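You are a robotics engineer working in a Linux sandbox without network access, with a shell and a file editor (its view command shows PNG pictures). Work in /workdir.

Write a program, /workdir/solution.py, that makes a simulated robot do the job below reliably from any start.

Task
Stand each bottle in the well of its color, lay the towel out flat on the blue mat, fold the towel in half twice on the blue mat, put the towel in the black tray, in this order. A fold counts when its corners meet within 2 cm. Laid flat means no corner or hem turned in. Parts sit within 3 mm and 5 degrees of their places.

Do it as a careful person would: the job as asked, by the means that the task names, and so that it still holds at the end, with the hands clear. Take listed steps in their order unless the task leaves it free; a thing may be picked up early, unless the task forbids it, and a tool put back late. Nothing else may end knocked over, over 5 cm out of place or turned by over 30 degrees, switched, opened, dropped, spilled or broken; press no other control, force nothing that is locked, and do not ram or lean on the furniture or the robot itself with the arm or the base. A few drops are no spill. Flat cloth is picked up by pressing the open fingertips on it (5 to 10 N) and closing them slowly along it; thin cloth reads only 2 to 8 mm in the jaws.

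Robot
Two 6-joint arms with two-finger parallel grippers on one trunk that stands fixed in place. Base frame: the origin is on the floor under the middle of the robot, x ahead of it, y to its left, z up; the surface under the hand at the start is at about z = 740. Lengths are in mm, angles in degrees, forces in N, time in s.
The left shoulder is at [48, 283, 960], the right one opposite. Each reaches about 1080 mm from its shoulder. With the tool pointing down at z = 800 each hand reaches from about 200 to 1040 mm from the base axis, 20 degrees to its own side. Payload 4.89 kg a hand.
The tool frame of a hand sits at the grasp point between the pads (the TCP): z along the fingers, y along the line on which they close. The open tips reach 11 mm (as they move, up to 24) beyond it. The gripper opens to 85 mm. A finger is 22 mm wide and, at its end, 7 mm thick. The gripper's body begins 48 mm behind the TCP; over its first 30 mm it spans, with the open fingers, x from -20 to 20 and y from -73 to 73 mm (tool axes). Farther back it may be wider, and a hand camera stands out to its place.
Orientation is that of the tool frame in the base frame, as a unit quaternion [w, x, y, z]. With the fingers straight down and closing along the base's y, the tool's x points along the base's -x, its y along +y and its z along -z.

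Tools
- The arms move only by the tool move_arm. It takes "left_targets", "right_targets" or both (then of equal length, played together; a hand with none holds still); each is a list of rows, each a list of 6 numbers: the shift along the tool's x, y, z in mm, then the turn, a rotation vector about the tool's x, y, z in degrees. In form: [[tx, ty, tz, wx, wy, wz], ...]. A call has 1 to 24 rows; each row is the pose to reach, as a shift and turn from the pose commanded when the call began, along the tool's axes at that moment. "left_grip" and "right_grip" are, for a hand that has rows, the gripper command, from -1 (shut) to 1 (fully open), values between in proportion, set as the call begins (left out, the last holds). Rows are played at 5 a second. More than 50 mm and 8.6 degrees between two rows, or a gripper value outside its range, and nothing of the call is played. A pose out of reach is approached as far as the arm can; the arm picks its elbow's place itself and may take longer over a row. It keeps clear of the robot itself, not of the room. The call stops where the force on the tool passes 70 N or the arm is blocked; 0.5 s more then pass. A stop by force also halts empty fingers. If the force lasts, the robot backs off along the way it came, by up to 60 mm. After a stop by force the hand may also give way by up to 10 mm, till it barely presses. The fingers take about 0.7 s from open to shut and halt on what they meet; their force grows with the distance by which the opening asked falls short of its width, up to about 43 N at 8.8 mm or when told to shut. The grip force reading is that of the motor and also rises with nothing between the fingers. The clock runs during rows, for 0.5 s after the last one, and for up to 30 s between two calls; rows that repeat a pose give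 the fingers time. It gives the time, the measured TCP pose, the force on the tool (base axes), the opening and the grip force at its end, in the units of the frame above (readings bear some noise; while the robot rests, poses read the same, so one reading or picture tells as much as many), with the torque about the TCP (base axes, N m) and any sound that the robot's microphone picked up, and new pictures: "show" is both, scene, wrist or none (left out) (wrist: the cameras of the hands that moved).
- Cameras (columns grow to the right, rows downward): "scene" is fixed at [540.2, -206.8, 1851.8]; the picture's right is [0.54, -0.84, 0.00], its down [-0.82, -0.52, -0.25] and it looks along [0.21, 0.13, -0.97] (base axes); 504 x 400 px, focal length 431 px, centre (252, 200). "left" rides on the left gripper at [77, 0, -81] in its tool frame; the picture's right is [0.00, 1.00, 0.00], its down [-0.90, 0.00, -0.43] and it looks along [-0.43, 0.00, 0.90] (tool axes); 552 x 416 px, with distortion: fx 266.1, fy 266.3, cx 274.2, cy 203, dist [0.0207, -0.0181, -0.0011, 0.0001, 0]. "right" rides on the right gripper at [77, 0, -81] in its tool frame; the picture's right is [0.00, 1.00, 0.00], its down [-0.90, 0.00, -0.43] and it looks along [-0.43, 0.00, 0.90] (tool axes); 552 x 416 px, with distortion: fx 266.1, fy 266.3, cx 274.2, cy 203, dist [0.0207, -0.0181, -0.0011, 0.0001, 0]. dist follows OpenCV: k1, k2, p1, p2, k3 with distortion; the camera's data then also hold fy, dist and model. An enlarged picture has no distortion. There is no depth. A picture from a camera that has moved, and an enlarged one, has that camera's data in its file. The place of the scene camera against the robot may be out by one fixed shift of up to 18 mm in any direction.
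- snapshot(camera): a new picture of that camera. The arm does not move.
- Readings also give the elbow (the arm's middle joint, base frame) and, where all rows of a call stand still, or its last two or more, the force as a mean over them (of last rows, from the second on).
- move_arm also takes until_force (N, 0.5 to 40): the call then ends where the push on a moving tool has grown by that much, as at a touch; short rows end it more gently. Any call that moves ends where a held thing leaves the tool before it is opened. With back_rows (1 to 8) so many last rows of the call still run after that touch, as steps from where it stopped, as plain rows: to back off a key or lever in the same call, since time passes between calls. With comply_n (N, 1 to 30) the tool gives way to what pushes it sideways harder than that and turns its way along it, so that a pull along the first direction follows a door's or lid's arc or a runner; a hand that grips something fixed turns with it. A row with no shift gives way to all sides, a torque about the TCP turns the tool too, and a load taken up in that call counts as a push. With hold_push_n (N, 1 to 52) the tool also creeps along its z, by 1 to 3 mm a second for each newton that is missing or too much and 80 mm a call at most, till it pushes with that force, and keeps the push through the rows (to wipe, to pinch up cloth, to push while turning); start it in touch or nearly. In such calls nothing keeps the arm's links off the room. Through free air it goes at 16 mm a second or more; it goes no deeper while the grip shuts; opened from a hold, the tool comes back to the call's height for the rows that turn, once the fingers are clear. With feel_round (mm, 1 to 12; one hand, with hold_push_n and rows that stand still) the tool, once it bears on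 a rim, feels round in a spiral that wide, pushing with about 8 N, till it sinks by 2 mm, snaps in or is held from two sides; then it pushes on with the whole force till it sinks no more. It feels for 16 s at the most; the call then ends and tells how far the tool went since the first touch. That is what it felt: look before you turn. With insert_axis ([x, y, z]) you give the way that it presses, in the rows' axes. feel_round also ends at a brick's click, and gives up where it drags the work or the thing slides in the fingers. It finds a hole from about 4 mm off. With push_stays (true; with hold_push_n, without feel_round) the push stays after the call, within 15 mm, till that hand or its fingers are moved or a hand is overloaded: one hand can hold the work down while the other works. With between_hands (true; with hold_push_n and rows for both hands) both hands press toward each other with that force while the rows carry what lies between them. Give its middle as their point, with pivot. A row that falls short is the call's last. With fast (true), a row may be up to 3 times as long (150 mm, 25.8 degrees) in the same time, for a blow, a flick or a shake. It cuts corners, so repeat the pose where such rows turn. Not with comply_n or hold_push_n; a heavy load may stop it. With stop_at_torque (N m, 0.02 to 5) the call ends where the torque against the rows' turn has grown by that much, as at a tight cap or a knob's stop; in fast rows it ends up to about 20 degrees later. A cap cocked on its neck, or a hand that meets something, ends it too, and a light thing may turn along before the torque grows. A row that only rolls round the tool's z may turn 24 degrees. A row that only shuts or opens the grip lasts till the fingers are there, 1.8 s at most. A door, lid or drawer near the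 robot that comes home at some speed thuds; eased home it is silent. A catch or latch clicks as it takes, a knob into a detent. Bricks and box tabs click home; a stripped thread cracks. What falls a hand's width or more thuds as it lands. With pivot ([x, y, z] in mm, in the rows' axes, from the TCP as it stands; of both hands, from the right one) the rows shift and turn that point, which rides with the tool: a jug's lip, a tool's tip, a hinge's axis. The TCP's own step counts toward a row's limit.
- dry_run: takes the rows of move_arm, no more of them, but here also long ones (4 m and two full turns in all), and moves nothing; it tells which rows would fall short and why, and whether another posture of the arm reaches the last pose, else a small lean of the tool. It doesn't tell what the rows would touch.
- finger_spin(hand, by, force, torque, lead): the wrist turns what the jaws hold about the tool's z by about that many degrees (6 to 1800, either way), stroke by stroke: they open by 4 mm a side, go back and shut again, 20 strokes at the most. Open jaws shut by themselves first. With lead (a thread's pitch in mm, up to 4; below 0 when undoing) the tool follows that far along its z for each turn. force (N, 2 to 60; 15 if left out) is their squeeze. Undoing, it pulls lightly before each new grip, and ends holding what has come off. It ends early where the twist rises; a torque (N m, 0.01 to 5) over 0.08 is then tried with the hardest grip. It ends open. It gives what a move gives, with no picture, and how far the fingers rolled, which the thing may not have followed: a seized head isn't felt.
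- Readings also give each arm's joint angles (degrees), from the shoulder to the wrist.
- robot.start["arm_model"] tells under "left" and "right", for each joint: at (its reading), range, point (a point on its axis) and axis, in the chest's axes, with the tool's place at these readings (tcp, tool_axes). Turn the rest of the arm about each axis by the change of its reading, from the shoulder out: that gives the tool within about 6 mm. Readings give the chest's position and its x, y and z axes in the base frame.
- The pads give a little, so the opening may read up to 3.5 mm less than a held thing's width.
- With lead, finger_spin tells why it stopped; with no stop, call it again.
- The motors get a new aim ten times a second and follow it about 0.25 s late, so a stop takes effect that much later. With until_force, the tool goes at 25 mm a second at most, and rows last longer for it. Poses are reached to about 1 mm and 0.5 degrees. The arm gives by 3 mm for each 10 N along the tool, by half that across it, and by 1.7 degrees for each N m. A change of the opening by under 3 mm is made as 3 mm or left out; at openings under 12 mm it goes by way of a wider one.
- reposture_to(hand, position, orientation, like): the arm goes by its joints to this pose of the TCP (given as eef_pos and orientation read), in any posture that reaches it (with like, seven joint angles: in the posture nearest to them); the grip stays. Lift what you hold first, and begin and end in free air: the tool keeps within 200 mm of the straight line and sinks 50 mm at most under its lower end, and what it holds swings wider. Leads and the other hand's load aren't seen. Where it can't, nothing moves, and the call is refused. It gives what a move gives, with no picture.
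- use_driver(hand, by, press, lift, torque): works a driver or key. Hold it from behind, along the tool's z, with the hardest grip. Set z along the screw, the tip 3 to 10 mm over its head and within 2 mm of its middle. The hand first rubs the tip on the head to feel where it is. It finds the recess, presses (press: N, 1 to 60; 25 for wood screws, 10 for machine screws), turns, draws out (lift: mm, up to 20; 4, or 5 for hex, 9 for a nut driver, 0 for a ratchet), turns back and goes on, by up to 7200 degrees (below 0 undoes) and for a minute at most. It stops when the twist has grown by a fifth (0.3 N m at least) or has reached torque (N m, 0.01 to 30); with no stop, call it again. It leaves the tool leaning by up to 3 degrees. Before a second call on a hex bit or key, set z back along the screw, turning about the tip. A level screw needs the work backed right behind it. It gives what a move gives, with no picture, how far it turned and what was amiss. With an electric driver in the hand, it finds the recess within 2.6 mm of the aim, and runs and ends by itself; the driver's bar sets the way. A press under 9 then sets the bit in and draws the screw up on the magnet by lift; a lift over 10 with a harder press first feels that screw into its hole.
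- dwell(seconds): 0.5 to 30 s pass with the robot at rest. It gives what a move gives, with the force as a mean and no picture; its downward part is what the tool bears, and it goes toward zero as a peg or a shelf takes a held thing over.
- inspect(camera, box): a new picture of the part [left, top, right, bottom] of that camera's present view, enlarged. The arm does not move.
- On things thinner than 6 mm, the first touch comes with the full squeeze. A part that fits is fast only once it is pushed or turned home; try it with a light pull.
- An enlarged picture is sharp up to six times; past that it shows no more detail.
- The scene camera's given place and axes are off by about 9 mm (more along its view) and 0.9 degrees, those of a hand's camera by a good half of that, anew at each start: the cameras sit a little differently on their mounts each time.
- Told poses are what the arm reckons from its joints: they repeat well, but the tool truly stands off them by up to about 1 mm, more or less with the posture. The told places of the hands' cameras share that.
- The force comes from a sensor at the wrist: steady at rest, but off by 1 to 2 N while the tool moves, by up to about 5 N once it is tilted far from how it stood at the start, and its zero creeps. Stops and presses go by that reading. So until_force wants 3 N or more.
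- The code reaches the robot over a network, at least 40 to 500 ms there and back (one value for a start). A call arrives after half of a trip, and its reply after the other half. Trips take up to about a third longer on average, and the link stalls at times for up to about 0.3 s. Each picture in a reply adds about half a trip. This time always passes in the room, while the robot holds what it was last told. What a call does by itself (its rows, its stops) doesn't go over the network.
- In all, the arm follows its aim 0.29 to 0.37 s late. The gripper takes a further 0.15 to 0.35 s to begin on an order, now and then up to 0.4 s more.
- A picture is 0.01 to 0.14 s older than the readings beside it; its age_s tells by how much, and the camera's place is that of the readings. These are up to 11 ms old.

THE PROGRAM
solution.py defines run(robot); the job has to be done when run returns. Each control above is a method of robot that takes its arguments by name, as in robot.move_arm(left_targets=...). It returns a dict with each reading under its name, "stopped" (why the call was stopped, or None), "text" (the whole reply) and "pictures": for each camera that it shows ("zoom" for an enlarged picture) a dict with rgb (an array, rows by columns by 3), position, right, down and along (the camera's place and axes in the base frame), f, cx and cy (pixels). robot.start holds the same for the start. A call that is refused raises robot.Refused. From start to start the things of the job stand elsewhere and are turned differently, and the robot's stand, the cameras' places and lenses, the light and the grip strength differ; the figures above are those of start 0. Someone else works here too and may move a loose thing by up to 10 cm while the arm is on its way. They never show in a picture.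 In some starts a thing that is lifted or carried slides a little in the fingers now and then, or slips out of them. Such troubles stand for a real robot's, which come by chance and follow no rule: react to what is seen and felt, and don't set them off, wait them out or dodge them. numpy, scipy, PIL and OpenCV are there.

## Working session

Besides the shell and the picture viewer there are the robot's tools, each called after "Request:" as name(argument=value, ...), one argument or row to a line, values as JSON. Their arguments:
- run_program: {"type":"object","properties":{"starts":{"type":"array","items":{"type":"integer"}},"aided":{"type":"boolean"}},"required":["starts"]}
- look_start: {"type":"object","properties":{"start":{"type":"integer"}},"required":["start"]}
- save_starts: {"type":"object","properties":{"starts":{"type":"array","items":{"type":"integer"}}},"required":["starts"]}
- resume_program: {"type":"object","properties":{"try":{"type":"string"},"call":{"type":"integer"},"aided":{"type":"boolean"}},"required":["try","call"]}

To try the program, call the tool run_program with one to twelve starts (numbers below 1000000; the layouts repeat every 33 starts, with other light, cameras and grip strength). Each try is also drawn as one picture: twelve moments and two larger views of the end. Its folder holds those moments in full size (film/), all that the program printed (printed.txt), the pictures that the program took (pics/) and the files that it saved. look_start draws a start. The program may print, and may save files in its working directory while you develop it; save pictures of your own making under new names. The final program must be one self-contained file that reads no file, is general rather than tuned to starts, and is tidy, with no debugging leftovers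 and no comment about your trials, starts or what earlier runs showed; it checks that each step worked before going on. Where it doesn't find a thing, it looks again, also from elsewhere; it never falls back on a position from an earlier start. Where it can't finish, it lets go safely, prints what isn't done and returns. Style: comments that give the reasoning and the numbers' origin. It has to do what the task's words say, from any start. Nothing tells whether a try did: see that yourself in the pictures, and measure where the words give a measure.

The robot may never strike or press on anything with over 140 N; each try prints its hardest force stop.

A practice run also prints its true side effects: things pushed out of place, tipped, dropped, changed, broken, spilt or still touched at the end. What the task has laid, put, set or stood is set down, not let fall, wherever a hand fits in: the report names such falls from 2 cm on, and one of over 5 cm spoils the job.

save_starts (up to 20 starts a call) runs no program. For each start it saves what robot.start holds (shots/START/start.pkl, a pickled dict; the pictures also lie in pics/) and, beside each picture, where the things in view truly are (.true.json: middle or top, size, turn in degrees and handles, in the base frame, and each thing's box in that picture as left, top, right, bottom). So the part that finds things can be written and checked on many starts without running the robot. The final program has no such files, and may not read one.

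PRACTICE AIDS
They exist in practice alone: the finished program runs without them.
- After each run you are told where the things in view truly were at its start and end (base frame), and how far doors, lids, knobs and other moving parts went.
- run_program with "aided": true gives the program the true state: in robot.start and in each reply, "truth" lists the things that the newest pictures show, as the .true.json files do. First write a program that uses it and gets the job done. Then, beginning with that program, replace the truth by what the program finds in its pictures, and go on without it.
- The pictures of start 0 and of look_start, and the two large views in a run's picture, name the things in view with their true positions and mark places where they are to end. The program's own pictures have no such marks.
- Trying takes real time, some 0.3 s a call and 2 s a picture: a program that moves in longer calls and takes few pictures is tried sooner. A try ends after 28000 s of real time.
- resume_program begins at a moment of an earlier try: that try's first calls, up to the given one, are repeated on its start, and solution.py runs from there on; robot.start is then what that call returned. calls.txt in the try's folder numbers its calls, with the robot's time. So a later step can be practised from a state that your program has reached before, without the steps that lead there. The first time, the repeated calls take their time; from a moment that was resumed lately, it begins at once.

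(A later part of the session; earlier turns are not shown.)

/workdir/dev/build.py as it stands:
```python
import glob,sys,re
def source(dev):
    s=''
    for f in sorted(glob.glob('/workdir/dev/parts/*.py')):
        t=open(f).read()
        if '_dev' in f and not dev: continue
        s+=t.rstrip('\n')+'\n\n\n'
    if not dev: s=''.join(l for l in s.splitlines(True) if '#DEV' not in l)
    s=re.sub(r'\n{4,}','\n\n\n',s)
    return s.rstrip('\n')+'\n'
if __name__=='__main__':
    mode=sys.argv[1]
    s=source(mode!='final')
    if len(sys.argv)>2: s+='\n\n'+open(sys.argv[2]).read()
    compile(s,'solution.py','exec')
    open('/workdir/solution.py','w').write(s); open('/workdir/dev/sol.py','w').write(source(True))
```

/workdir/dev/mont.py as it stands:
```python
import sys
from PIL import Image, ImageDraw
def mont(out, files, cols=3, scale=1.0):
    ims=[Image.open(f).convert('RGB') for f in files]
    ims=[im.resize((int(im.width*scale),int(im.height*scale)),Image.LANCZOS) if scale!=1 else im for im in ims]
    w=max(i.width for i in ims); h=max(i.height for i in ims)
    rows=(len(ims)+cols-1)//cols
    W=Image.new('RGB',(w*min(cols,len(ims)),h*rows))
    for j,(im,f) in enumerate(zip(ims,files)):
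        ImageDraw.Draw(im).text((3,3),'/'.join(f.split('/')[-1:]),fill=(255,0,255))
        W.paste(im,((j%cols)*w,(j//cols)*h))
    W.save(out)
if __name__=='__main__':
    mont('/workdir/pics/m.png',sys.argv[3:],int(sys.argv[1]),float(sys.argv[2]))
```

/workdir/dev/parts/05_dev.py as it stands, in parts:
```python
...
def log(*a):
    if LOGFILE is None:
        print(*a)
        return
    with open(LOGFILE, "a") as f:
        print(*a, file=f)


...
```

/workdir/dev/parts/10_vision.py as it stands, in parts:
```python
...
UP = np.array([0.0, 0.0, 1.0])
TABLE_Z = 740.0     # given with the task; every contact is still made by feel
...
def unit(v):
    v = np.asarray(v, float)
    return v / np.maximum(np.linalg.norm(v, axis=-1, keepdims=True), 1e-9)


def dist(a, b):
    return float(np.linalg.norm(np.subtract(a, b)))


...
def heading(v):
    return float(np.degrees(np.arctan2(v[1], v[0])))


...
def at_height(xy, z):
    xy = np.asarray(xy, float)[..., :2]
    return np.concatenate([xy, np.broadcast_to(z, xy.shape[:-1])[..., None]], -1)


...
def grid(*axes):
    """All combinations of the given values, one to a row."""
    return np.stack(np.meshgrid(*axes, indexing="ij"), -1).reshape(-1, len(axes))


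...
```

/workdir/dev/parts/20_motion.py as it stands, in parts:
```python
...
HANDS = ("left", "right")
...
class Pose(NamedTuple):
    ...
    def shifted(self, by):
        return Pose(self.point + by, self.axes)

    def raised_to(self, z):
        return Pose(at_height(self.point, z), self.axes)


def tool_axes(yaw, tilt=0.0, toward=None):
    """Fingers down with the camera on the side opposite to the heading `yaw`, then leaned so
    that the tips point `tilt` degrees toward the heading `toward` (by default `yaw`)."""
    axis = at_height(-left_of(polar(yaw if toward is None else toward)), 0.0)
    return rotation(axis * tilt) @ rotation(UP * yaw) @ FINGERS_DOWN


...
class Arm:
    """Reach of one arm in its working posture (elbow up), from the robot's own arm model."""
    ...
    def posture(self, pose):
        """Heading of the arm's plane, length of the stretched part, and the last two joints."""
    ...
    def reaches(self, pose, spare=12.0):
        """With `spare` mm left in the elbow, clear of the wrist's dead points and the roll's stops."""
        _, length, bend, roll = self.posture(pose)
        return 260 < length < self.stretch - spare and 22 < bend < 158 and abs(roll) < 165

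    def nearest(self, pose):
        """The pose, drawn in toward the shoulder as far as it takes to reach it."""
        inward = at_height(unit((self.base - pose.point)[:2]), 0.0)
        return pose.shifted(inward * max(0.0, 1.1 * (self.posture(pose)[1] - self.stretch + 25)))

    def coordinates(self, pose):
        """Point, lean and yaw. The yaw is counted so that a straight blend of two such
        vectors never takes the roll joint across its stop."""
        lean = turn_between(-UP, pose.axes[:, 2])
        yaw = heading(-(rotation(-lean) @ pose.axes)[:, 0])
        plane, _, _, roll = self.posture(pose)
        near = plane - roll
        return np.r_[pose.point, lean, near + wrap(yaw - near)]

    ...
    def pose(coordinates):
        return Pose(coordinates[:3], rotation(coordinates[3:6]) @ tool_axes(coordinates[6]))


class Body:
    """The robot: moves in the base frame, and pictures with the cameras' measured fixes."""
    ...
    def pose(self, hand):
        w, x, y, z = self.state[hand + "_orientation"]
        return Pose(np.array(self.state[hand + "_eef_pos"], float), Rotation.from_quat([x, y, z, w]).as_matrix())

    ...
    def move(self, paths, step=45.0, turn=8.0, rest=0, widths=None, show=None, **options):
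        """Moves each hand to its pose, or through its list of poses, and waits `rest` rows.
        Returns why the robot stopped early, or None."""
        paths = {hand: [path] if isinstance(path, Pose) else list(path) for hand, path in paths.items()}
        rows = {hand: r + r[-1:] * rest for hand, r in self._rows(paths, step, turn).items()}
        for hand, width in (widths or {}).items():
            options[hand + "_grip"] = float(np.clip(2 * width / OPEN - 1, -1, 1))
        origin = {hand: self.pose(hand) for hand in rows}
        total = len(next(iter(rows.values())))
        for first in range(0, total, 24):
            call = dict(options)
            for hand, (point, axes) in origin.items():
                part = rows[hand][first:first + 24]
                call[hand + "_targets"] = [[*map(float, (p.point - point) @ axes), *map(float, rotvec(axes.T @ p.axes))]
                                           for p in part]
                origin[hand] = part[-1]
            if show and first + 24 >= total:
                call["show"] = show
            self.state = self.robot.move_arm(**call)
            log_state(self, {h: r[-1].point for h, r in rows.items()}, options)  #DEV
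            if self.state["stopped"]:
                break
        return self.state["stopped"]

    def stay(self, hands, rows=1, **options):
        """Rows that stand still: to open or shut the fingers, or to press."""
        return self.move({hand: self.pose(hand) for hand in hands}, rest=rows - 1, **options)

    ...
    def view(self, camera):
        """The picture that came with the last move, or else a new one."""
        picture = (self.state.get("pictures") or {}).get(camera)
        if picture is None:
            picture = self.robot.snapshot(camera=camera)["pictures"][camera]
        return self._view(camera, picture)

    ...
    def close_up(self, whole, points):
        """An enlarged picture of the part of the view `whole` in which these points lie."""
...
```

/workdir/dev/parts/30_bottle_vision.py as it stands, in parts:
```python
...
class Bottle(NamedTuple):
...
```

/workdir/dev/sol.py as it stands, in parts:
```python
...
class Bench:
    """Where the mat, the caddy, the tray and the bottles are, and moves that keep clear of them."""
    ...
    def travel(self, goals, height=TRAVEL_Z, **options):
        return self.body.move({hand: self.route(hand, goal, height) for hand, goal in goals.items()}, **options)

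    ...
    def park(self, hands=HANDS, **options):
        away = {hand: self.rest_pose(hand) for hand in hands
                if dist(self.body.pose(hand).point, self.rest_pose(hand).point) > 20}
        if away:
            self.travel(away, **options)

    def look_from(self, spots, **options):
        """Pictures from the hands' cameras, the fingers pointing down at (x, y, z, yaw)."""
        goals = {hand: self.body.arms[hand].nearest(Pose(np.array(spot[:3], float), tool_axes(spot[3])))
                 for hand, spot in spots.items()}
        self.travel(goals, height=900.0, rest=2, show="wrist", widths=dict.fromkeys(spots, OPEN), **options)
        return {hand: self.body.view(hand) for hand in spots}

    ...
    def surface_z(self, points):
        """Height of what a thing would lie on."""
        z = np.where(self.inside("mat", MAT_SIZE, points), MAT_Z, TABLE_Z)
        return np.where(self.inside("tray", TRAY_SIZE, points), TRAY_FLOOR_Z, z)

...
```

View /workdir/start0/pics/000_scene.png

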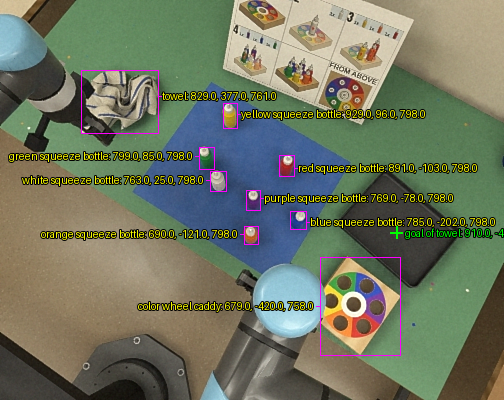

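```bash
cd /workdir; python3 dev/mont.py 4 0.7 shots/{0,1,2,3,4,5,6,7}/pics/*left.png; ls runs/004_start0 runs/004_start0/pics; cat runs/008_start0/calls.txt | tail -5
```

```text
runs/004_start0:
calls.txt
film
film.png
pics
printed.txt
solution.py

runs/004_start0/pics:
000_left.json
000_left.png
000_right.json
000_right.png
000_scene.json
000_scene.png
001_left.json
001_left.png
003_left.json
003_left.png
010_left.json
010_left.png
011_left.json
011_left.png
011_scene.json
011_scene.png
012_left.json
012_left.png
012_right.json
012_right.png
012_scene.json
012_scene.png
68 206.3 s move_arm
69 209.3 s move_arm
70 210.9 s move_arm
71 213.3 s move_arm
72 217.0 s move_arm
```

View /workdir/pics/m.png

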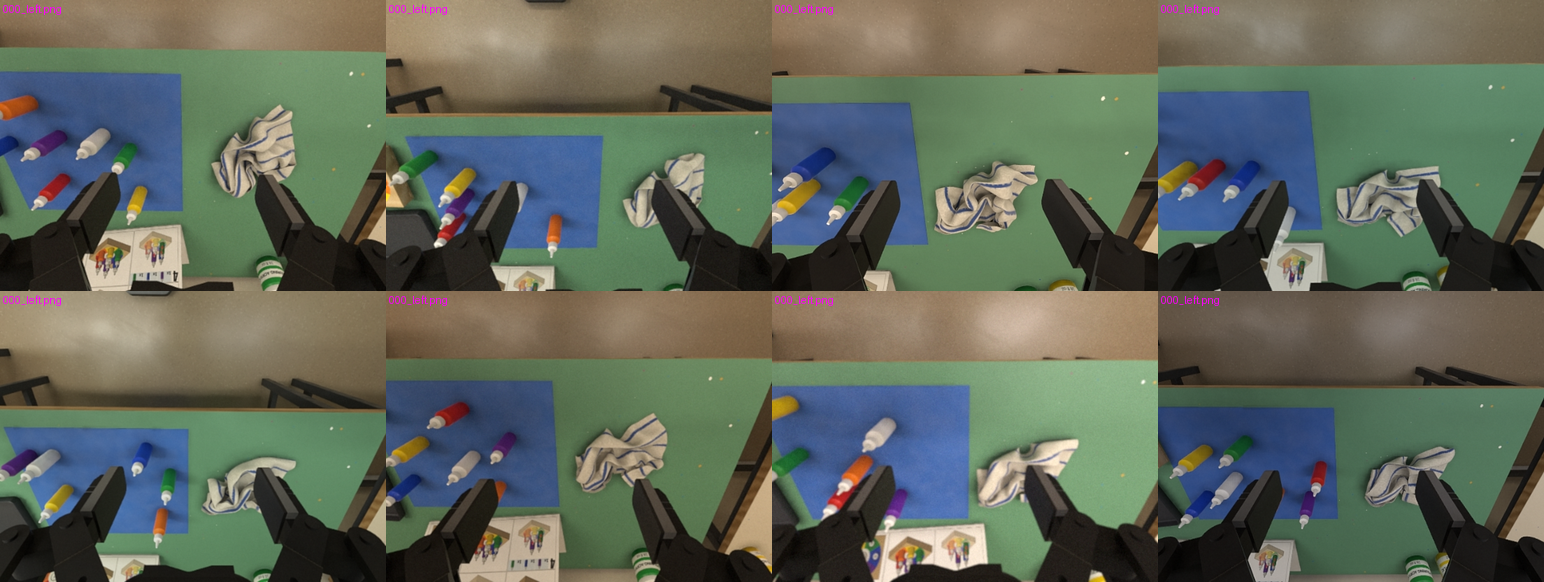

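```bash
cd /workdir; python3 - <<'E'
import json,glob,numpy as np
np.set_printoptions(precision=0,suppress=True,linewidth=200)
for s in range(20):
    d=json.load(open(glob.glob(f'shots/{s}/pics/*scene*.true.json')[0]))
    d=d if isinstance(d,list) else d.get('things',d)
    for t in d:
        if t['name']=='towel':
            c=np.array(t['centre']); print(s,c,(np.array(t['own_corners'])-[c[0],c[1],740]).tolist(),t['lies_open'],t['top_z'])
E
cat runs/004_start0/printed.txt | head -40; python3 dev/mont.py 3 1 runs/004_start0/pics/0{01,03,10,11,12}_left.png runs/004_start0/pics/012_right.png; cp pics/m.png pics/m2.png;  python3 dev/mont.py 4 0.7 shots/{0,1,2,3,4,5,6,7}/pics/*left.png
```

```text
0 [829. 377. 761.] [[-38.0, -42.0, 1.0], [100.0, -31.0, 14.0], [40.0, 27.0, 13.0], [-143.0, 49.0, 1.0]] 0.27 804.0
1 [798. 367. 760.] [[-22.0, -27.0, 1.0], [106.0, -19.0, 11.0], [47.0, 27.0, 16.0], [-125.0, 60.0, 1.0]] 0.27 800.0
2 [852. 342. 762.] [[-21.0, -15.0, 1.0], [77.0, -108.0, 18.0], [78.0, -7.0, 14.0], [-91.0, 115.0, 1.0]] 0.27 804.0
3 [890. 364. 759.] [[-34.0, -21.0, 11.0], [62.0, -109.0, 16.0], [125.0, 63.0, 18.0], [-92.0, 129.0, 1.0]] 0.3 797.0
4 [806. 361. 760.] [[-50.0, -40.0, 1.0], [73.0, -112.0, 18.0], [36.0, -8.0, 30.0], [-75.0, 126.0, 1.0]] 0.28 804.0
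5 [831. 358. 758.] [[-27.0, -24.0, 1.0], [93.0, -79.0, 20.0], [42.0, 26.0, 22.0], [-131.0, 89.0, 1.0]] 0.3 792.0
6 [850. 327. 759.] [[-18.0, -15.0, 6.0], [84.0, -91.0, 20.0], [45.0, 13.0, 22.0], [-65.0, 121.0, 1.0]] 0.28 793.0
7 [839. 439. 760.] [[-26.0, -11.0, 1.0], [58.0, -97.0, 13.0], [32.0, 15.0, 15.0], [-96.0, 117.0, 1.0]] 0.27 794.0
8 [764. 382. 762.] [[-45.0, -34.0, 1.0], [78.0, -91.0, 21.0], [112.0, 76.0, 1.0], [-76.0, 100.0, 1.0]] 0.27 807.0
9 [777. 366. 761.] [[-43.0, -25.0, 1.0], [74.0, -108.0, 19.0], [75.0, -3.0, 4.0], [-79.0, 94.0, 1.0]] 0.25 811.0
10 [752. 317. 762.] [[-41.0, -52.0, 7.0], [82.0, -83.0, 23.0], [43.0, 8.0, 27.0], [-119.0, 102.0, 1.0]] 0.26 806.0
11 [840. 364. 763.] [[-51.0, -25.0, 1.0], [76.0, -99.0, 20.0], [75.0, -11.0, 13.0], [-86.0, 105.0, 2.0]] 0.25 807.0
12 [826. 359. 760.] [[-17.0, -22.0, 13.0], [86.0, -103.0, 18.0], [47.0, 3.0, 18.0], [-98.0, 107.0, 1.0]] 0.27 799.0
13 [821. 361. 760.] [[-39.0, -10.0, 1.0], [64.0, -106.0, 15.0], [55.0, 2.0, 21.0], [-101.0, 122.0, 1.0]] 0.29 798.0
14 [795. 295. 759.] [[-45.0, -47.0, 1.0], [107.0, -25.0, 4.0], [67.0, 42.0, 17.0], [-134.0, 46.0, 1.0]] 0.27 800.0
15 [793. 231. 761.] [[-36.0, -11.0, 1.0], [44.0, -102.0, 18.0], [20.0, -3.0, 41.0], [-107.0, 130.0, 1.0]] 0.27 809.0
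16 [834. 264. 761.] [[-24.0, -18.0, 1.0], [107.0, -44.0, 9.0], [43.0, 16.0, 16.0], [-112.0, 90.0, 1.0]] 0.28 800.0
17 [866. 349. 761.] [[-33.0, -33.0, 11.0], [78.0, -101.0, 18.0], [49.0, -4.0, 18.0], [-93.0, 109.0, 1.0]] 0.27 804.0
18 [853. 465. 760.] [[-39.0, -22.0, 1.0], [76.0, -98.0, 8.0], [80.0, -1.0, 23.0], [-49.0, 99.0, 1.0]] 0.28 797.0
19 [880. 448. 760.] [[-32.0, -6.0, 1.0], [50.0, -102.0, 16.0], [62.0, -6.0, 28.0], [-91.0, 102.0, 2.0]] 0.25 799.0
[2.5s real 4]  stop=None L [704.5 419.8 820.1] F[-0.2 -0.2 -0.1] w45.2 g0.0 R [ 575.1 -245.8 1095.3] F[-0.4  0.   0.3] w85.3 g0.0
[4.0s real 6]  stop=None L [704.5 420.2 772.4] F[ 0.6  0.2 -0.2] w45.2 g0.0 R [ 575.1 -245.8 1095.3] F[-0.4  0.1  0.3] w85.3 g0.1
[5.7s real 12] touch stop=stopped in row 1 (left hand): the force on the tool changed by as much as was asked; the commanded pose now lies on the row's line, as far along as the tool got L [705.4 419.1 763.1] F[-0.6  0.5  2.3] w45.2 g0.3 R [ 575.1 -245.9 1095.3] F[-0.2  0.   0.2] w85.3 g0.1
     ["stopped in row 1 (left hand): the force on the tool changed by as much as was asked; the commanded pose now lies on the row's line, as far along as the tool got"]
[7.4s real 17] hold stop=None L [705.4 419.2 762.8] F[-1.6  0.3  6.5] w45.5 g0.6 R [ 574.9 -245.9 1095.3] F[-0.3  0.3  0.5] w85.3 g0.2
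[10.2s real 26] hold stop=None L [705.9 419.4 764.5] F[0.4 1.6 7.6] w29.9 g0.5 R [ 574.9 -245.9 1095.3] F[-0.2  0.   0. ] w85.3 g0.0
[12.4s real 32] hold stop=None L [705.7 419.6 765.2] F[0.4 1.3 6.3] w14.8 g1.1 R [ 574.9 -245.9 1095.3] F[-0.1  0.   0.4] w85.3 g0.0
[14.6s real 41] hold stop=None L [705.8 419.4 765.1] F[0.3 1.3 6.5] w2.9 g43.0 R [ 574.9 -245.9 1095.3] F[-0.5  0.1  0.2] w85.3 g0.1
[15.8s real 46] hold stop=None L [705.8 419.4 765.1] F[0.1 1.5 6.3] w2.9 g42.4 R [ 574.9 -245.9 1095.3] F[-0.4 -0.1  0. ] w85.3 g0.0
[17.7s real 55]  stop=None L [704.5 419.7 847.4] F[-0.6  0.1 -0.8] w2.9 g42.7 R [ 575.1 -245.8 1095.3] F[0.1 0.4 0.3] w85.3 g0.0
{'name': 'towel', 'centre': [823.0, 381.0, 769.0], 'corners': [[841.0, 284.0, 741.0], [929.0, 346.0, 755.0], [854.0, 491.0, 744.0], [687.0, 426.0, 823.0]], 'top_z': 846.0, 'own_corners': [[790.0, 336.0, 741.0], [929.0, 346.0, 755.0], [871.0, 439.0, 761.0], [688.0, 425.0, 829.0]], 'lies_open': 0.27}
[22.0s real 74]  stop=None L [ 749.7  299.9 1199.2] F[ 0.   0.  -0.9] w2.9 g42.9 R [650.1 -49.7 999.9] F[ 2.4 -1.  -1.3] w85.3 g0.1
{'name': 'towel', 'centre': [769.0, 289.0, 993.0], 'corners': [[728.0, 200.0, 871.0], [827.0, 236.0, 819.0], [768.0, 384.0, 898.0], [708.0, 358.0, 940.0]], 'top_z': 1198.0, 'own_corners': [[727.0, 289.0, 867.0], [822.0, 294.0, 778.0], [780.0, 285.0, 941.0], [733.0, 305.0, 1181.0]], 'lies_open': 0.15}
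```

View /workdir/pics/m2.png

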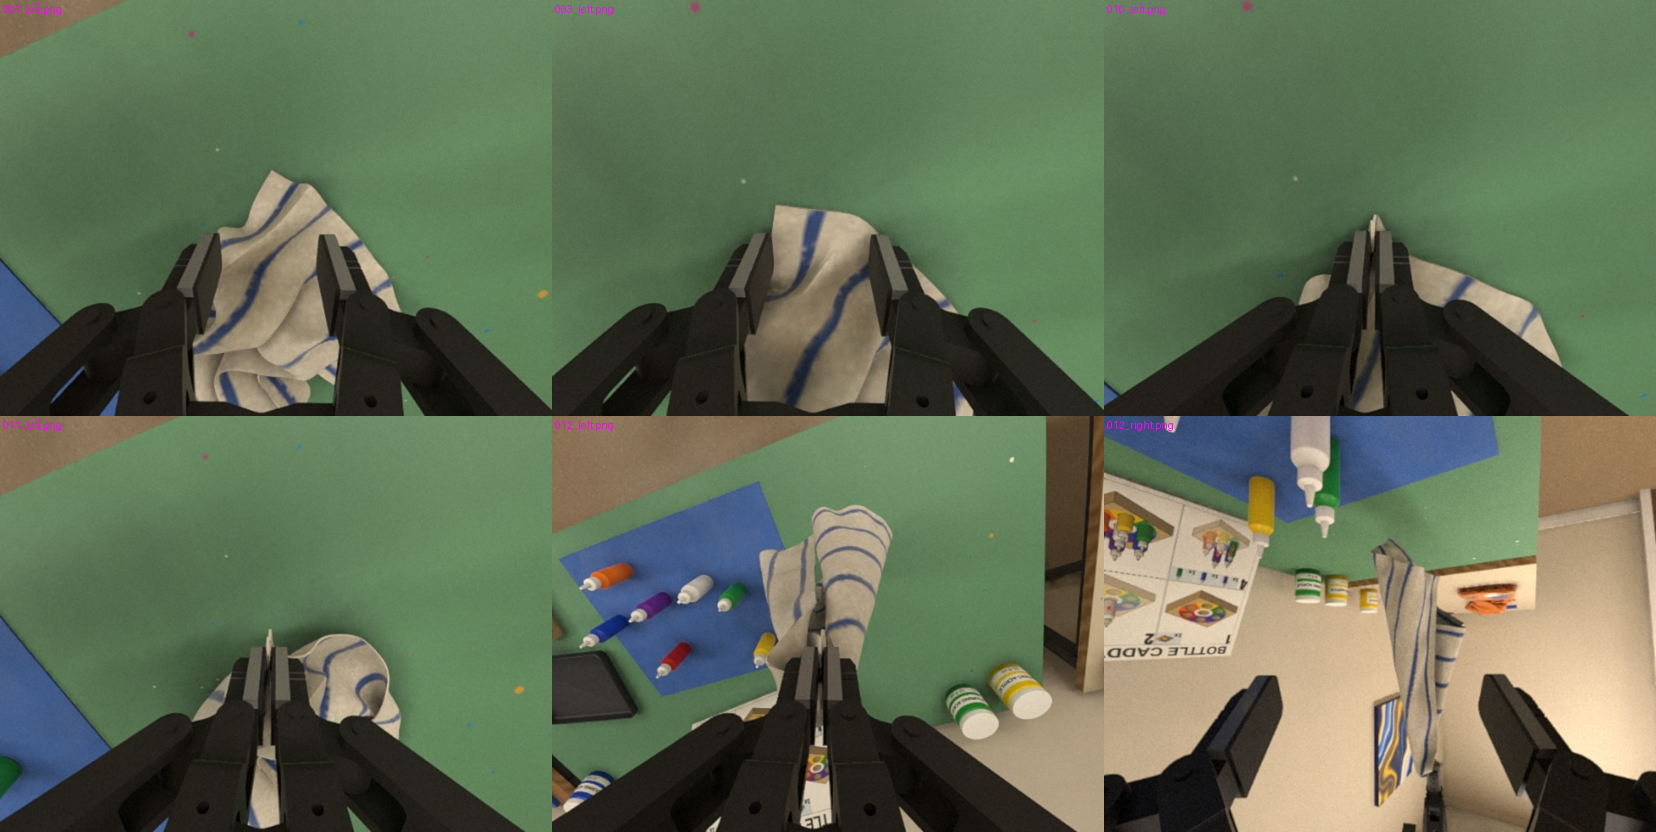

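```bash
cd /workdir; cat > dev/xp.py <<'E'
# helpers for experiments (appended after the dev build)
def resume(robot, s):
    d = _pickle.load(open(f"/workdir/runs/008_start{s}/bench.pkl", "rb"))
    robot.start.setdefault("arm_model", d["arm_model"])
    body = Body(robot); bench = Bench(body)
    body.fixes = d["fixes"]; bench.poses = d["poses"]; bench.bottles = {c: Bottle(*b) for c, b in d["bottles"].items()}
    return body, bench

def tw(body, note=""):
    for t in body.state.get("truth") or []:
        if t["name"] == "towel":
            log("TRUTH", note, np.array(t["own_corners"]).astype(int).tolist(), t["lies_open"], t["top_z"])
            return np.array(t["own_corners"]), np.array(t["centre"])
    log("TRUTH none", note)
    return None, None

def scene(body, note="", box=None):
    body.state = dict(body.state); r = body.robot.snapshot(camera="scene")
    body.state["truth"] = r.get("truth"); body.state["pictures"] = r["pictures"]
    c = tw(body, note)
    if box is not None:
        body.close_up(body.view("scene"), at_height(grid(box[:2], box[2:]), TABLE_Z))
    return c

def tip_reach(width):
    return float(np.interp(width, [0, 30, 45, 85], [25, 24, 22.5, 11]))

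def xpinch(body, bench, spots, width=45.0, steps=(30, 15, 0), push=7.0):
    """spots: hand -> (xy, yaw, tilt)"""
    down = {h: Pose(at_height(xy, bench.surface_z(np.asarray(xy))), tool_axes(yaw, tilt)) for h, (xy, yaw, tilt) in spots.items()}
    down = {h: p.shifted(-p.axes[:, 2] * tip_reach(width)) for h, p in down.items()}
    bench.travel({h: p.shifted(UP * 40) for h, p in down.items()}, height=880.0, widths=dict.fromkeys(spots, width))
    body.move({h: p.shifted(UP * 5) for h, p in down.items()}, step=20)
    body.stay(list(spots), rows=4, hold_push_n=push, show="wrist")
    for w in steps:
        body.stay(list(spots), rows=1, hold_push_n=push, widths=dict.fromkeys(spots, w), show="wrist" if w == 0 else None)
E
cat > dev/r1.py <<'E'
def run(robot):
    body, bench = resume(robot, 0)
    mx, my, _ = bench.poses["mat"]
    box = [600, 1020, my - 260, my + 260]
    c, mid = scene(body, "start")
    d = unit((mid - c[3])[:2])
    xpinch(body, bench, {"left": (c[3][:2] + 20 * d, heading(d), 0)})
    x = mx - 50
    ax = tool_axes(-90)
    body.move({"left": [body.pose("left").raised_to(900), Pose(np.array([x, my + 200, 1210]), ax), Pose(np.array([x, my - 190, 1210]), ax)]}, rest=3)
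    scene(body, "hang")
    body.move({"left": [Pose(np.array([x, my - 170, 1160]), ax), Pose(np.array([x, my + 50, 900]), ax), Pose(np.array([x, my + 220, 785]), ax)]}, step=30, rest=2)
    scene(body, "laid", box)
    bench.look_from({"right": (x + 20, my - 100, 960, 0)})
    tw(body)
E
cat > dev/mk.sh <<'E'
#!/bin/bash
cd /workdir/dev; cat xp.py $1 > /tmp/runner.py; python3 build.py dev /tmp/runner.py
E
chmod +x dev/mk.sh; dev/mk.sh r1.py
```

```text
(no output)
```

Request:
resume_program(
  try="008_start0",
  call=72,
  aided=true,
)

```text
start 0: the program ran to its end; ended at 246 s after 15 calls; force stops 0; side effects: drop towel is still touched; picture: runs/009_start0/film.png
truly, at the start (base frame, mm): color wheel caddy middle [679.0, -420.0, 758.0], turned 174.0 degrees; white squeeze bottle middle [763.0, 25.0, 798.0], turned 161.0 degrees; red squeeze bottle middle [891.0, -103.0, 798.0], turned -124.0 degrees; orange squeeze bottle middle [690.0, -121.0, 798.0], turned 110.0 degrees; yellow squeeze bottle middle [929.0, 96.0, 798.0], turned 71.0 degrees; green squeeze bottle middle [799.0, 85.0, 798.0], turned 108.0 degrees; blue squeeze bottle middle [785.0, -202.0, 798.0], turned -51.0 degrees; purple squeeze bottle middle [769.0, -78.0, 798.0], turned 33.0 degrees; towel middle [829.0, 377.0, 761.0], its own corners [[791.0, 335.0, 741.0], [929.0, 346.0, 754.0], [869.0, 404.0, 753.0], [686.0, 426.0, 741.0]], 27% lying open; blue mat top [815.0, -15.0, 742.0], turned -90.0 degrees; linen tray top [910.0, -429.0, 744.0], turned -101.0 degrees
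truly, at the end (base frame, mm): color wheel caddy middle [679.0, -420.0, 758.0], turned 174.0 degrees; white squeeze bottle middle [680.0, -420.0, 804.0], turned 161.0 degrees; red squeeze bottle middle [647.0, -464.0, 804.0], turned -64.0 degrees; orange squeeze bottle middle [624.0, -414.0, 804.0], turned 115.0 degrees; yellow squeeze bottle middle [657.0, -370.0, 804.0], turned -28.0 degrees; green squeeze bottle middle [712.0, -376.0, 804.0], turned 88.0 degrees; blue squeeze bottle middle [734.0, -425.0, 804.0], turned -52.0 degrees; purple squeeze bottle middle [702.0, -470.0, 804.0], turned -12.0 degrees; towel middle [769.0, 212.0, 897.0], its own corners [[768.0, 264.0, 769.0], [813.0, 92.0, 762.0], [765.0, 214.0, 843.0], [764.0, 265.0, 1084.0]], 18% lying open; blue mat top [815.0, -15.0, 742.0], turned -90.0 degrees; linen tray top [910.0, -429.0, 744.0], turned -101.0 degrees; black tray middle [910.0, -429.0, 752.0], turned -101.0 degrees; leaflet middle [1180.0, 8.0, 873.0], turned -82.0 degrees
```

```bash
cd /workdir; cat runs/009_start0/log.txt; ls runs/009_start0/pics | tail -20
```

```text
TRUTH start [[791, 335, 741], [929, 346, 754], [869, 404, 753], [686, 426, 741]] 0.27 804.0
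  [221.4s/247] L[704.8 419.2 803. ] e[-0.1 -0.3  0.5] F[-0.2 -0.3  0.6] w45.2 {'left_grip': 0.06} 
  [222.8s/249] L[704.8 419.1 767.3] e[-0.1 -0.4 -0.2] F[-0.4  0.3  0.2] w45.2  
  [224.6s/256] L[705.3 419.2 762.7] e[ 0.5  0.1 -4.6] F[-2.5  0.4 10.5] w45.5 {'hold_push_n': 7.0} 
  [226.3s/261] L[706.  420.3 764.6] e[0.7 1.1 1.9] F[-1.6  1.8  8.7] w29.9 {'hold_push_n': 7.0, 'left_grip': -0.29} 
  [228.1s/265] L[706.1 420.2 765.3] e[ 0.1 -0.1  0.7] F[0.6 0.1 6.1] w14.8 {'hold_push_n': 7.0, 'left_grip': -0.65} 
  [230.2s/274] L[705.9 419.9 765.3] e[-0.2 -0.3  0. ] F[ 0.1 -0.2  5.8] w2.3 {'hold_push_n': 7.0, 'left_grip': -1.0} 
  [234.2s/289] L[ 764.6  118.3 1204.9] e[  0.4 322.7  -5.1] F[-0.7  0.2 -0.8] w2.3  
  [235.4s/292] L[ 765.1  118.4 1204.8] e[  0.9 322.8  -5.2] F[-0.7  0.3 -0.8] w2.3  
TRUTH hang [[776, 122, 872], [800, 46, 782], [777, 84, 947], [765, 137, 1187]] 0.14 1204.0
  [237.0s/297] L[ 763.2  101.1 1200.9] e[  -1.  -104.5  415.9] F[ 0.5  0.8 -0.7] w2.3  
  [239.8s/306] L[ 763.6  247.2 1101.5] e[ -0.6  41.6 316.5] F[ 0.  -0.4 -0.1] w2.3  
TRUTH laid [[765, 268, 769], [813, 92, 762], [762, 217, 843], [764, 266, 1084]] 0.18 1101.0
  view 1 scene
  view 2 scene
  [245.9s/324] R[ 785.7 -116.1  959.8] e[ 1.5 -1.7 -0.2] F[-0.3  0.4  0.4] w84.7 {'right_grip': 1.0} 
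  view 3 right
TRUTH  [[769, 264, 769], [813, 92, 762], [765, 214, 843], [764, 265, 1084]] 0.18 1101.0
097_scene.json
097_scene.png
098_scene.json
098_scene.png
101_left.json
101_left.png
104_left.json
104_left.png
108_scene.json
108_scene.png
111_scene.json
111_scene.png
112_zoom.json
112_zoom.png
113_right.json
113_right.png
```

```bash
cd /workdir/dev; cat > /tmp/reach.py <<'E'
import sys; sys.path.insert(0,'/workdir/dev')
import build,pickle; exec(build.source(True))
st=pickle.load(open('/workdir/shots/0/start.pkl','rb'))
a=Arm('left',st); print(a.base,a.stretch,a.wrist,a.hand,a.sideways)
for z in (765,850,950,1050,1100,1150,1200,1250):
    row=[]
    for tilt in (-45,-30,-15,0,15,30,45,60,90):
        r=400
        while a.reaches(Pose(np.array([60+r*np.cos(-.5),420+r*np.sin(-.5),z]),tool_axes(0,tilt,-29))) or r<600: r+=5
        row.append(r)
    print(z,row)
E
python3 /tmp/reach.py; cd ..; python3 dev/mont.py 3 1 runs/009_start0/pics/{101_left,104_left,108_scene,111_scene,112_zoom,113_right}.png
```

```text
[ 59.8 419.9 960.1] 817.0803235260587 100.00153 242.07404 -134.00224
765 [715, 780, 850, 915, 975, 1025, 1055, 1060, 1005]
850 [705, 770, 840, 905, 970, 1025, 1060, 1075, 1035]
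950 [685, 745, 810, 885, 950, 1010, 1055, 1080, 1055]
1050 [645, 705, 775, 845, 920, 985, 1035, 1070, 1060]
1100 [625, 680, 745, 820, 900, 970, 1025, 1060, 1060]
1150 [600, 650, 715, 795, 875, 945, 1005, 1045, 1055]
1200 [600, 615, 680, 760, 840, 920, 985, 1030, 1050]
1250 [600, 600, 640, 720, 805, 890, 960, 1010, 1040]
```

View /workdir/pics/m.png

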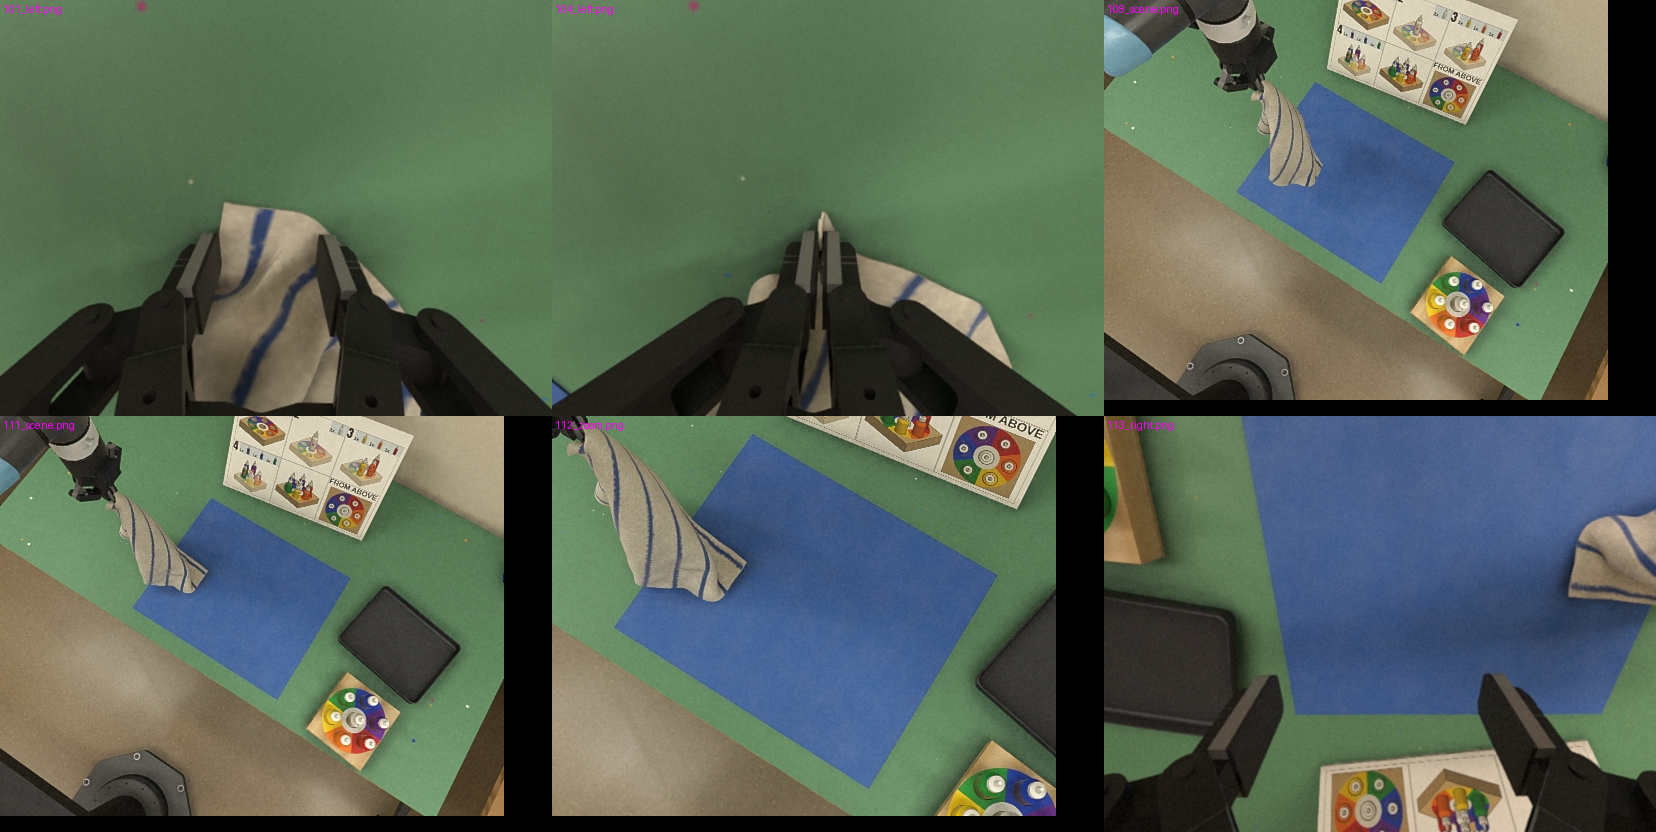

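```bash
cd /workdir; python3 - <<'E'
p='dev/parts/20_motion.py'
s=open(p).read()
s=s.replace('''    def coordinates(self, pose):''','''    def leaning(self, point, yaw, spare=25.0):
        """The pose at this point, with the tips leaned away from the shoulder as little as it
        takes to reach it: 45 degrees add 140 mm at the table and 220 mm high above it."""
        for tilt in range(0, 65, 5):
            pose = Pose(np.asarray(point, float), tool_axes(yaw, tilt, heading(point - self.base)))
            if self.posture(pose)[1] < self.stretch - spare:
                break
        return self.nearest(pose)

    def coordinates(self, pose):''')
s=s.replace('''            if self.state["stopped"]:
                break
        return self.state["stopped"]
''','''            if self.state["stopped"]:
                return self.state["stopped"]
            if "hold_push_n" not in options and any(dist(self.pose(h).point, origin[h].point) > 12 for h in rows):
                return "out of reach"
        return None
''')
open(p,'w').write(s)
E
cat > dev/r1.py <<'E'
def run(robot):
    body, bench = resume(robot, 0)
    L, R = body.arms["left"], body.arms["right"]
    mx, my, _ = bench.poses["mat"]
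    box = [600, 1020, my - 260, my + 300]
    c, mid = scene(body, "start")
    d = unit((mid - c[3])[:2])
    xpinch(body, bench, {"left": (c[3][:2] + 20 * d, heading(d), 0)})
    x = 770
    P = lambda *p: np.array(p, float)
    body.move({"left": [body.pose("left").raised_to(900), L.leaning(P(x, my + 300, 1210), -60), L.leaning(P(x, my - 170, 1210), -90)]}, rest=3)
    scene(body, "hang")
    body.move({"left": [L.leaning(P(x, my - 150, 1160), -90), L.leaning(P(x, my + 60, 900), -90), L.leaning(P(x, my + 240, 785), -90)]}, step=30, rest=2)
    scene(body, "laid", box)
    bench.look_from({"right": (x + 20, my - 100, 960, 0)})
    c, mid = tw(body)
    d = unit((mid - c[1])[:2])
    xpinch(body, bench, {"right": (c[1][:2] + 20 * d, heading(d), 0)})
    x = 850
    body.move({"left": [L.leaning(P(770, my + 180, 900), -90), L.leaning(P(x, my + 170, 1020), -90)], "right": [R.leaning(P(770, my - 170, 900), 90), R.leaning(P(x, my - 170, 1020), 90)]}, step=30, rest=3)
    scene(body, "two", box)
    body.move({"left": L.leaning(P(x, my + 200, 1020), -90), "right": R.leaning(P(x, my - 200, 1020), 90)}, step=5, until_force=4.0)
    log("span", dist(body.pose("left").point, body.pose("right").point))
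    scene(body, "stretched", box)
    h = dist(body.pose("left").point, body.pose("right").point) / 2 - 5
    body.move({k: [A.leaning(P(x, my + s * h, z), -90 * s) for x, z in ((860, 960), (740, 830), (660, 778))] for k, A, s in (("left", L, 1), ("right", R, -1))}, step=25, rest=2)
    scene(body, "triangle", box)
    body.stay(HANDS, widths=dict.fromkeys(HANDS, 40))
    body.move({k: body.pose(k).raised_to(880) for k in HANDS}, step=20)
    bench.park(rest=2)
    scene(body, "released", box)
E
dev/mk.sh r1.py
```

```text
(no output)
```

Request:
resume_program(
  try="008_start0",
  call=72,
  aided=true,
)

```text
start 0: the program ran to its end; ended at 299 s after 36 calls; force stops 0; side effects: none; picture: runs/010_start0/film.png
truly, at the start (base frame, mm): color wheel caddy middle [679.0, -420.0, 758.0], turned 174.0 degrees; white squeeze bottle middle [763.0, 25.0, 798.0], turned 161.0 degrees; red squeeze bottle middle [891.0, -103.0, 798.0], turned -124.0 degrees; orange squeeze bottle middle [690.0, -121.0, 798.0], turned 110.0 degrees; yellow squeeze bottle middle [929.0, 96.0, 798.0], turned 71.0 degrees; green squeeze bottle middle [799.0, 85.0, 798.0], turned 108.0 degrees; blue squeeze bottle middle [785.0, -202.0, 798.0], turned -51.0 degrees; purple squeeze bottle middle [769.0, -78.0, 798.0], turned 33.0 degrees; towel middle [829.0, 377.0, 761.0], its own corners [[791.0, 335.0, 741.0], [929.0, 346.0, 754.0], [869.0, 404.0, 753.0], [686.0, 426.0, 741.0]], 27% lying open; blue mat top [815.0, -15.0, 742.0], turned -90.0 degrees; linen tray top [910.0, -429.0, 744.0], turned -101.0 degrees
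truly, at the end (base frame, mm): color wheel caddy middle [679.0, -420.0, 758.0], turned 174.0 degrees; white squeeze bottle middle [680.0, -420.0, 804.0], turned 161.0 degrees; red squeeze bottle middle [647.0, -464.0, 804.0], turned -64.0 degrees; orange squeeze bottle middle [624.0, -414.0, 804.0], turned 115.0 degrees; yellow squeeze bottle middle [657.0, -370.0, 804.0], turned -28.0 degrees; green squeeze bottle middle [712.0, -376.0, 804.0], turned 88.0 degrees; blue squeeze bottle middle [734.0, -425.0, 804.0], turned -52.0 degrees; purple squeeze bottle middle [702.0, -470.0, 804.0], turned -12.0 degrees; towel middle [782.0, 95.0, 754.0], its own corners [[814.0, 29.0, 743.0], [812.0, -111.0, 743.0], [834.0, 143.0, 743.0], [633.0, 180.0, 750.0]], 44% lying open; blue mat top [815.0, -15.0, 742.0], turned -90.0 degrees; linen tray top [910.0, -429.0, 744.0], turned -101.0 degrees
```

```bash
cd /workdir; d=$(ls -d runs/* | tail -1); cat $d/log.txt | cut -c1-260; python3 dev/mont.py 3 1 $(ls $d/pics/*zoom.png | tail -5) $(ls $d/pics/*right.png | tail -3 | head -1)
```

```text
TRUTH start [[791, 335, 741], [929, 346, 754], [869, 404, 753], [686, 426, 741]] 0.27 804.0
  [221.4s/7] L[704.8 419.2 803. ] e[-0.1 -0.3  0.5] F[-0.2 -0.3  0.6] w45.2 {'left_grip': 0.06} 
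  [222.8s/9] L[704.8 419.1 767.3] e[-0.1 -0.4 -0.2] F[-0.4  0.3  0.2] w45.2  
  [224.6s/14] L[705.3 419.2 762.7] e[ 0.5  0.1 -4.6] F[-2.5  0.4 10.5] w45.5 {'hold_push_n': 7.0} 
  [226.3s/17] L[706.  420.3 764.6] e[0.7 1.1 1.9] F[-1.6  1.8  8.7] w29.9 {'hold_push_n': 7.0, 'left_grip': -0.29} 
  [228.1s/22] L[706.1 420.2 765.3] e[ 0.1 -0.1  0.7] F[0.6 0.1 6.1] w14.8 {'hold_push_n': 7.0, 'left_grip': -0.65} 
  [230.2s/28] L[705.9 419.9 765.3] e[-0.2 -0.3  0. ] F[ 0.1 -0.2  5.8] w2.3 {'hold_push_n': 7.0, 'left_grip': -1.0} 
  [236.2s/51] L[ 772.4 -185.6 1204.9] e[ 2.4 -1.2 -5.1] F[-0.8  1.   0.2] w2.3  
  [237.6s/53] L[ 772.4 -185.6 1205. ] e[ 2.4 -1.2 -5. ] F[-0.9  1.4  0. ] w2.3  
TRUTH hang [[779, -182, 881], [823, -275, 800], [789, -236, 964], [783, -176, 1183]] 0.15 1211.0
  [243.8s/77] L[773.  225.1 784.4] e[ 3.  -0.5 -0.6] F[-0.4 -0.2 -0.4] w2.3  
  [245.0s/80] L[773.  225.  784.4] e[ 3.  -0.6 -0.6] F[-0.4  0.2 -0.2] w2.3  
TRUTH laid [[775, -102, 743], [819, -197, 768], [757, 18, 743], [773, 244, 766]] 0.46 787.0
  view 1 scene
  view 2 scene
  [251.2s/101] R[ 791.4 -115.8  959.8] e[ 1.4 -1.4 -0.2] F[-0.5  0.3  0.2] w84.7 {'right_grip': 1.0} 
  view 3 right
TRUTH  [[775, -102, 743], [819, -197, 768], [757, 18, 743], [773, 244, 766]] 0.46 787.0
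  [256.4s/116] R[ 815.4 -177.1  804.7] e[0.3 0.3 0.2] F[-0.3  0.   0.7] w44.7 {'right_grip': 0.06} 
  [257.8s/119] R[ 814.9 -177.2  769.6] e[-0.2  0.2  0.1] F[-0.1  0.3  0.7] w44.7  
  [259.6s/124] R[ 815.3 -177.1  765.4] e[ 0.4  0.1 -4.2] F[-1.2  0.1  7.7] w45.2 {'hold_push_n': 7.0} 
  [261.7s/129] R[ 814.6 -177.   767.4] e[-0.7  0.1  2. ] F[-3.4 -0.2  8.1] w30.4 {'hold_push_n': 7.0, 'right_grip': -0.29} 
  [263.7s/134] R[ 815.2 -177.1  768.1] e[ 0.6 -0.1  0.7] F[-3.4  1.4  7.2] w14.5 {'hold_push_n': 7.0, 'right_grip': -0.65} 
  [269.6s/150] R[ 815.6 -177.1  767.9] e[ 0.4  0.  -0.2] F[-0.2  1.4  7.7] w1.2 {'hold_push_n': 7.0, 'right_grip': -1.0} 
  [271.4s/156] L[771.4 194.9 842.9] e[ -78.6   39.3 -177.1] F[-0.2 -0.2  0. ] w2.3 R[ 791.6 -181.4  831.1] e[ -58.4    3.  -188.9] F[0.1 0.8 0.3] w0.0  ['stopped in row 3 (right hand): the held thing left the tool; the commanded pose is now the measured one']
TRUTH two [[775, -102, 743], [829, -203, 743], [756, 18, 743], [772, 214, 825]] 0.43 843.0
  view 4 scene
  view 5 scene
  [278.1s/181] L[817.4 189.7 946.2] e[-32.6   4.1 -73.8] F[ 0.2 -0.1 -0.7] w2.3 R[ 825.9 -200.7  941. ] e[-24.1  13.7 -79. ] F[-0.7  0.3  0.1] w0.0 {'until_force': 4.0} 
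  [282.6s/199] L[ 850.7  185.5 1019.8] e[ 0.7 -0.1 -0.2] F[-0.4 -0.3 -0.7] w2.3 R[ 850.6 -213.7 1019.8] e[ 0.6  0.7 -0.2] F[-0.3  0.4  0.5] w0.0 {'until_force': 4.0} 
span 399.2000125250499
TRUTH stretched [[813, 28, 743], [813, -116, 743], [824, 180, 768], [851, 204, 1001]] 0.33 1020.0
  view 6 scene
  view 7 scene
  [288.4s/221] L[660.5 180.2 777.6] e[ 0.5 -0.  -0.4] F[0.4 0.3 0.3] w2.3 R[ 659.6 -209.5  778.2] e[-0.4 -0.5  0.2] F[0.3 0.3 0.5] w0.0  
TRUTH triangle [[814, 29, 743], [812, -111, 743], [834, 143, 743], [660, 199, 759]] 0.43 789.0
  view 8 scene
  view 9 scene
  [291.1s/233] L[660.5 180.2 777.5] e[ 0.   0.  -0.1] F[0.2 0.3 0.2] w40.3 R[ 659.6 -209.6  778.1] e[ 0.  -0.1 -0.1] F[0.3 0.1 0.4] w40.0 {'left_grip': -0.06, 'right_grip': -0.06} 
  [293.4s/238] L[659.6 180.7 880.2] e[-0.9  0.5  0.2] F[-0.3  0.   0.1] w40.3 R[ 659.5 -209.5  880.1] e[-0.1  0.1  0.1] F[0.  0.4 0.3] w40.0  
  [298.0s/241] L[ 471.4  519.9 1000.3] e[ 1.4 -0.1  0.3] F[ 0.6  0.3 -0.4] w40.3 R[ 469.7 -519.3 1000.3] e[-0.3  0.7  0.3] F[-0.2  0.8 -0.1] w40.0  
TRUTH released [[814, 29, 743], [812, -111, 743], [834, 143, 743], [633, 180, 750]] 0.44 787.0
  view 10 scene
  view 11 scene
```

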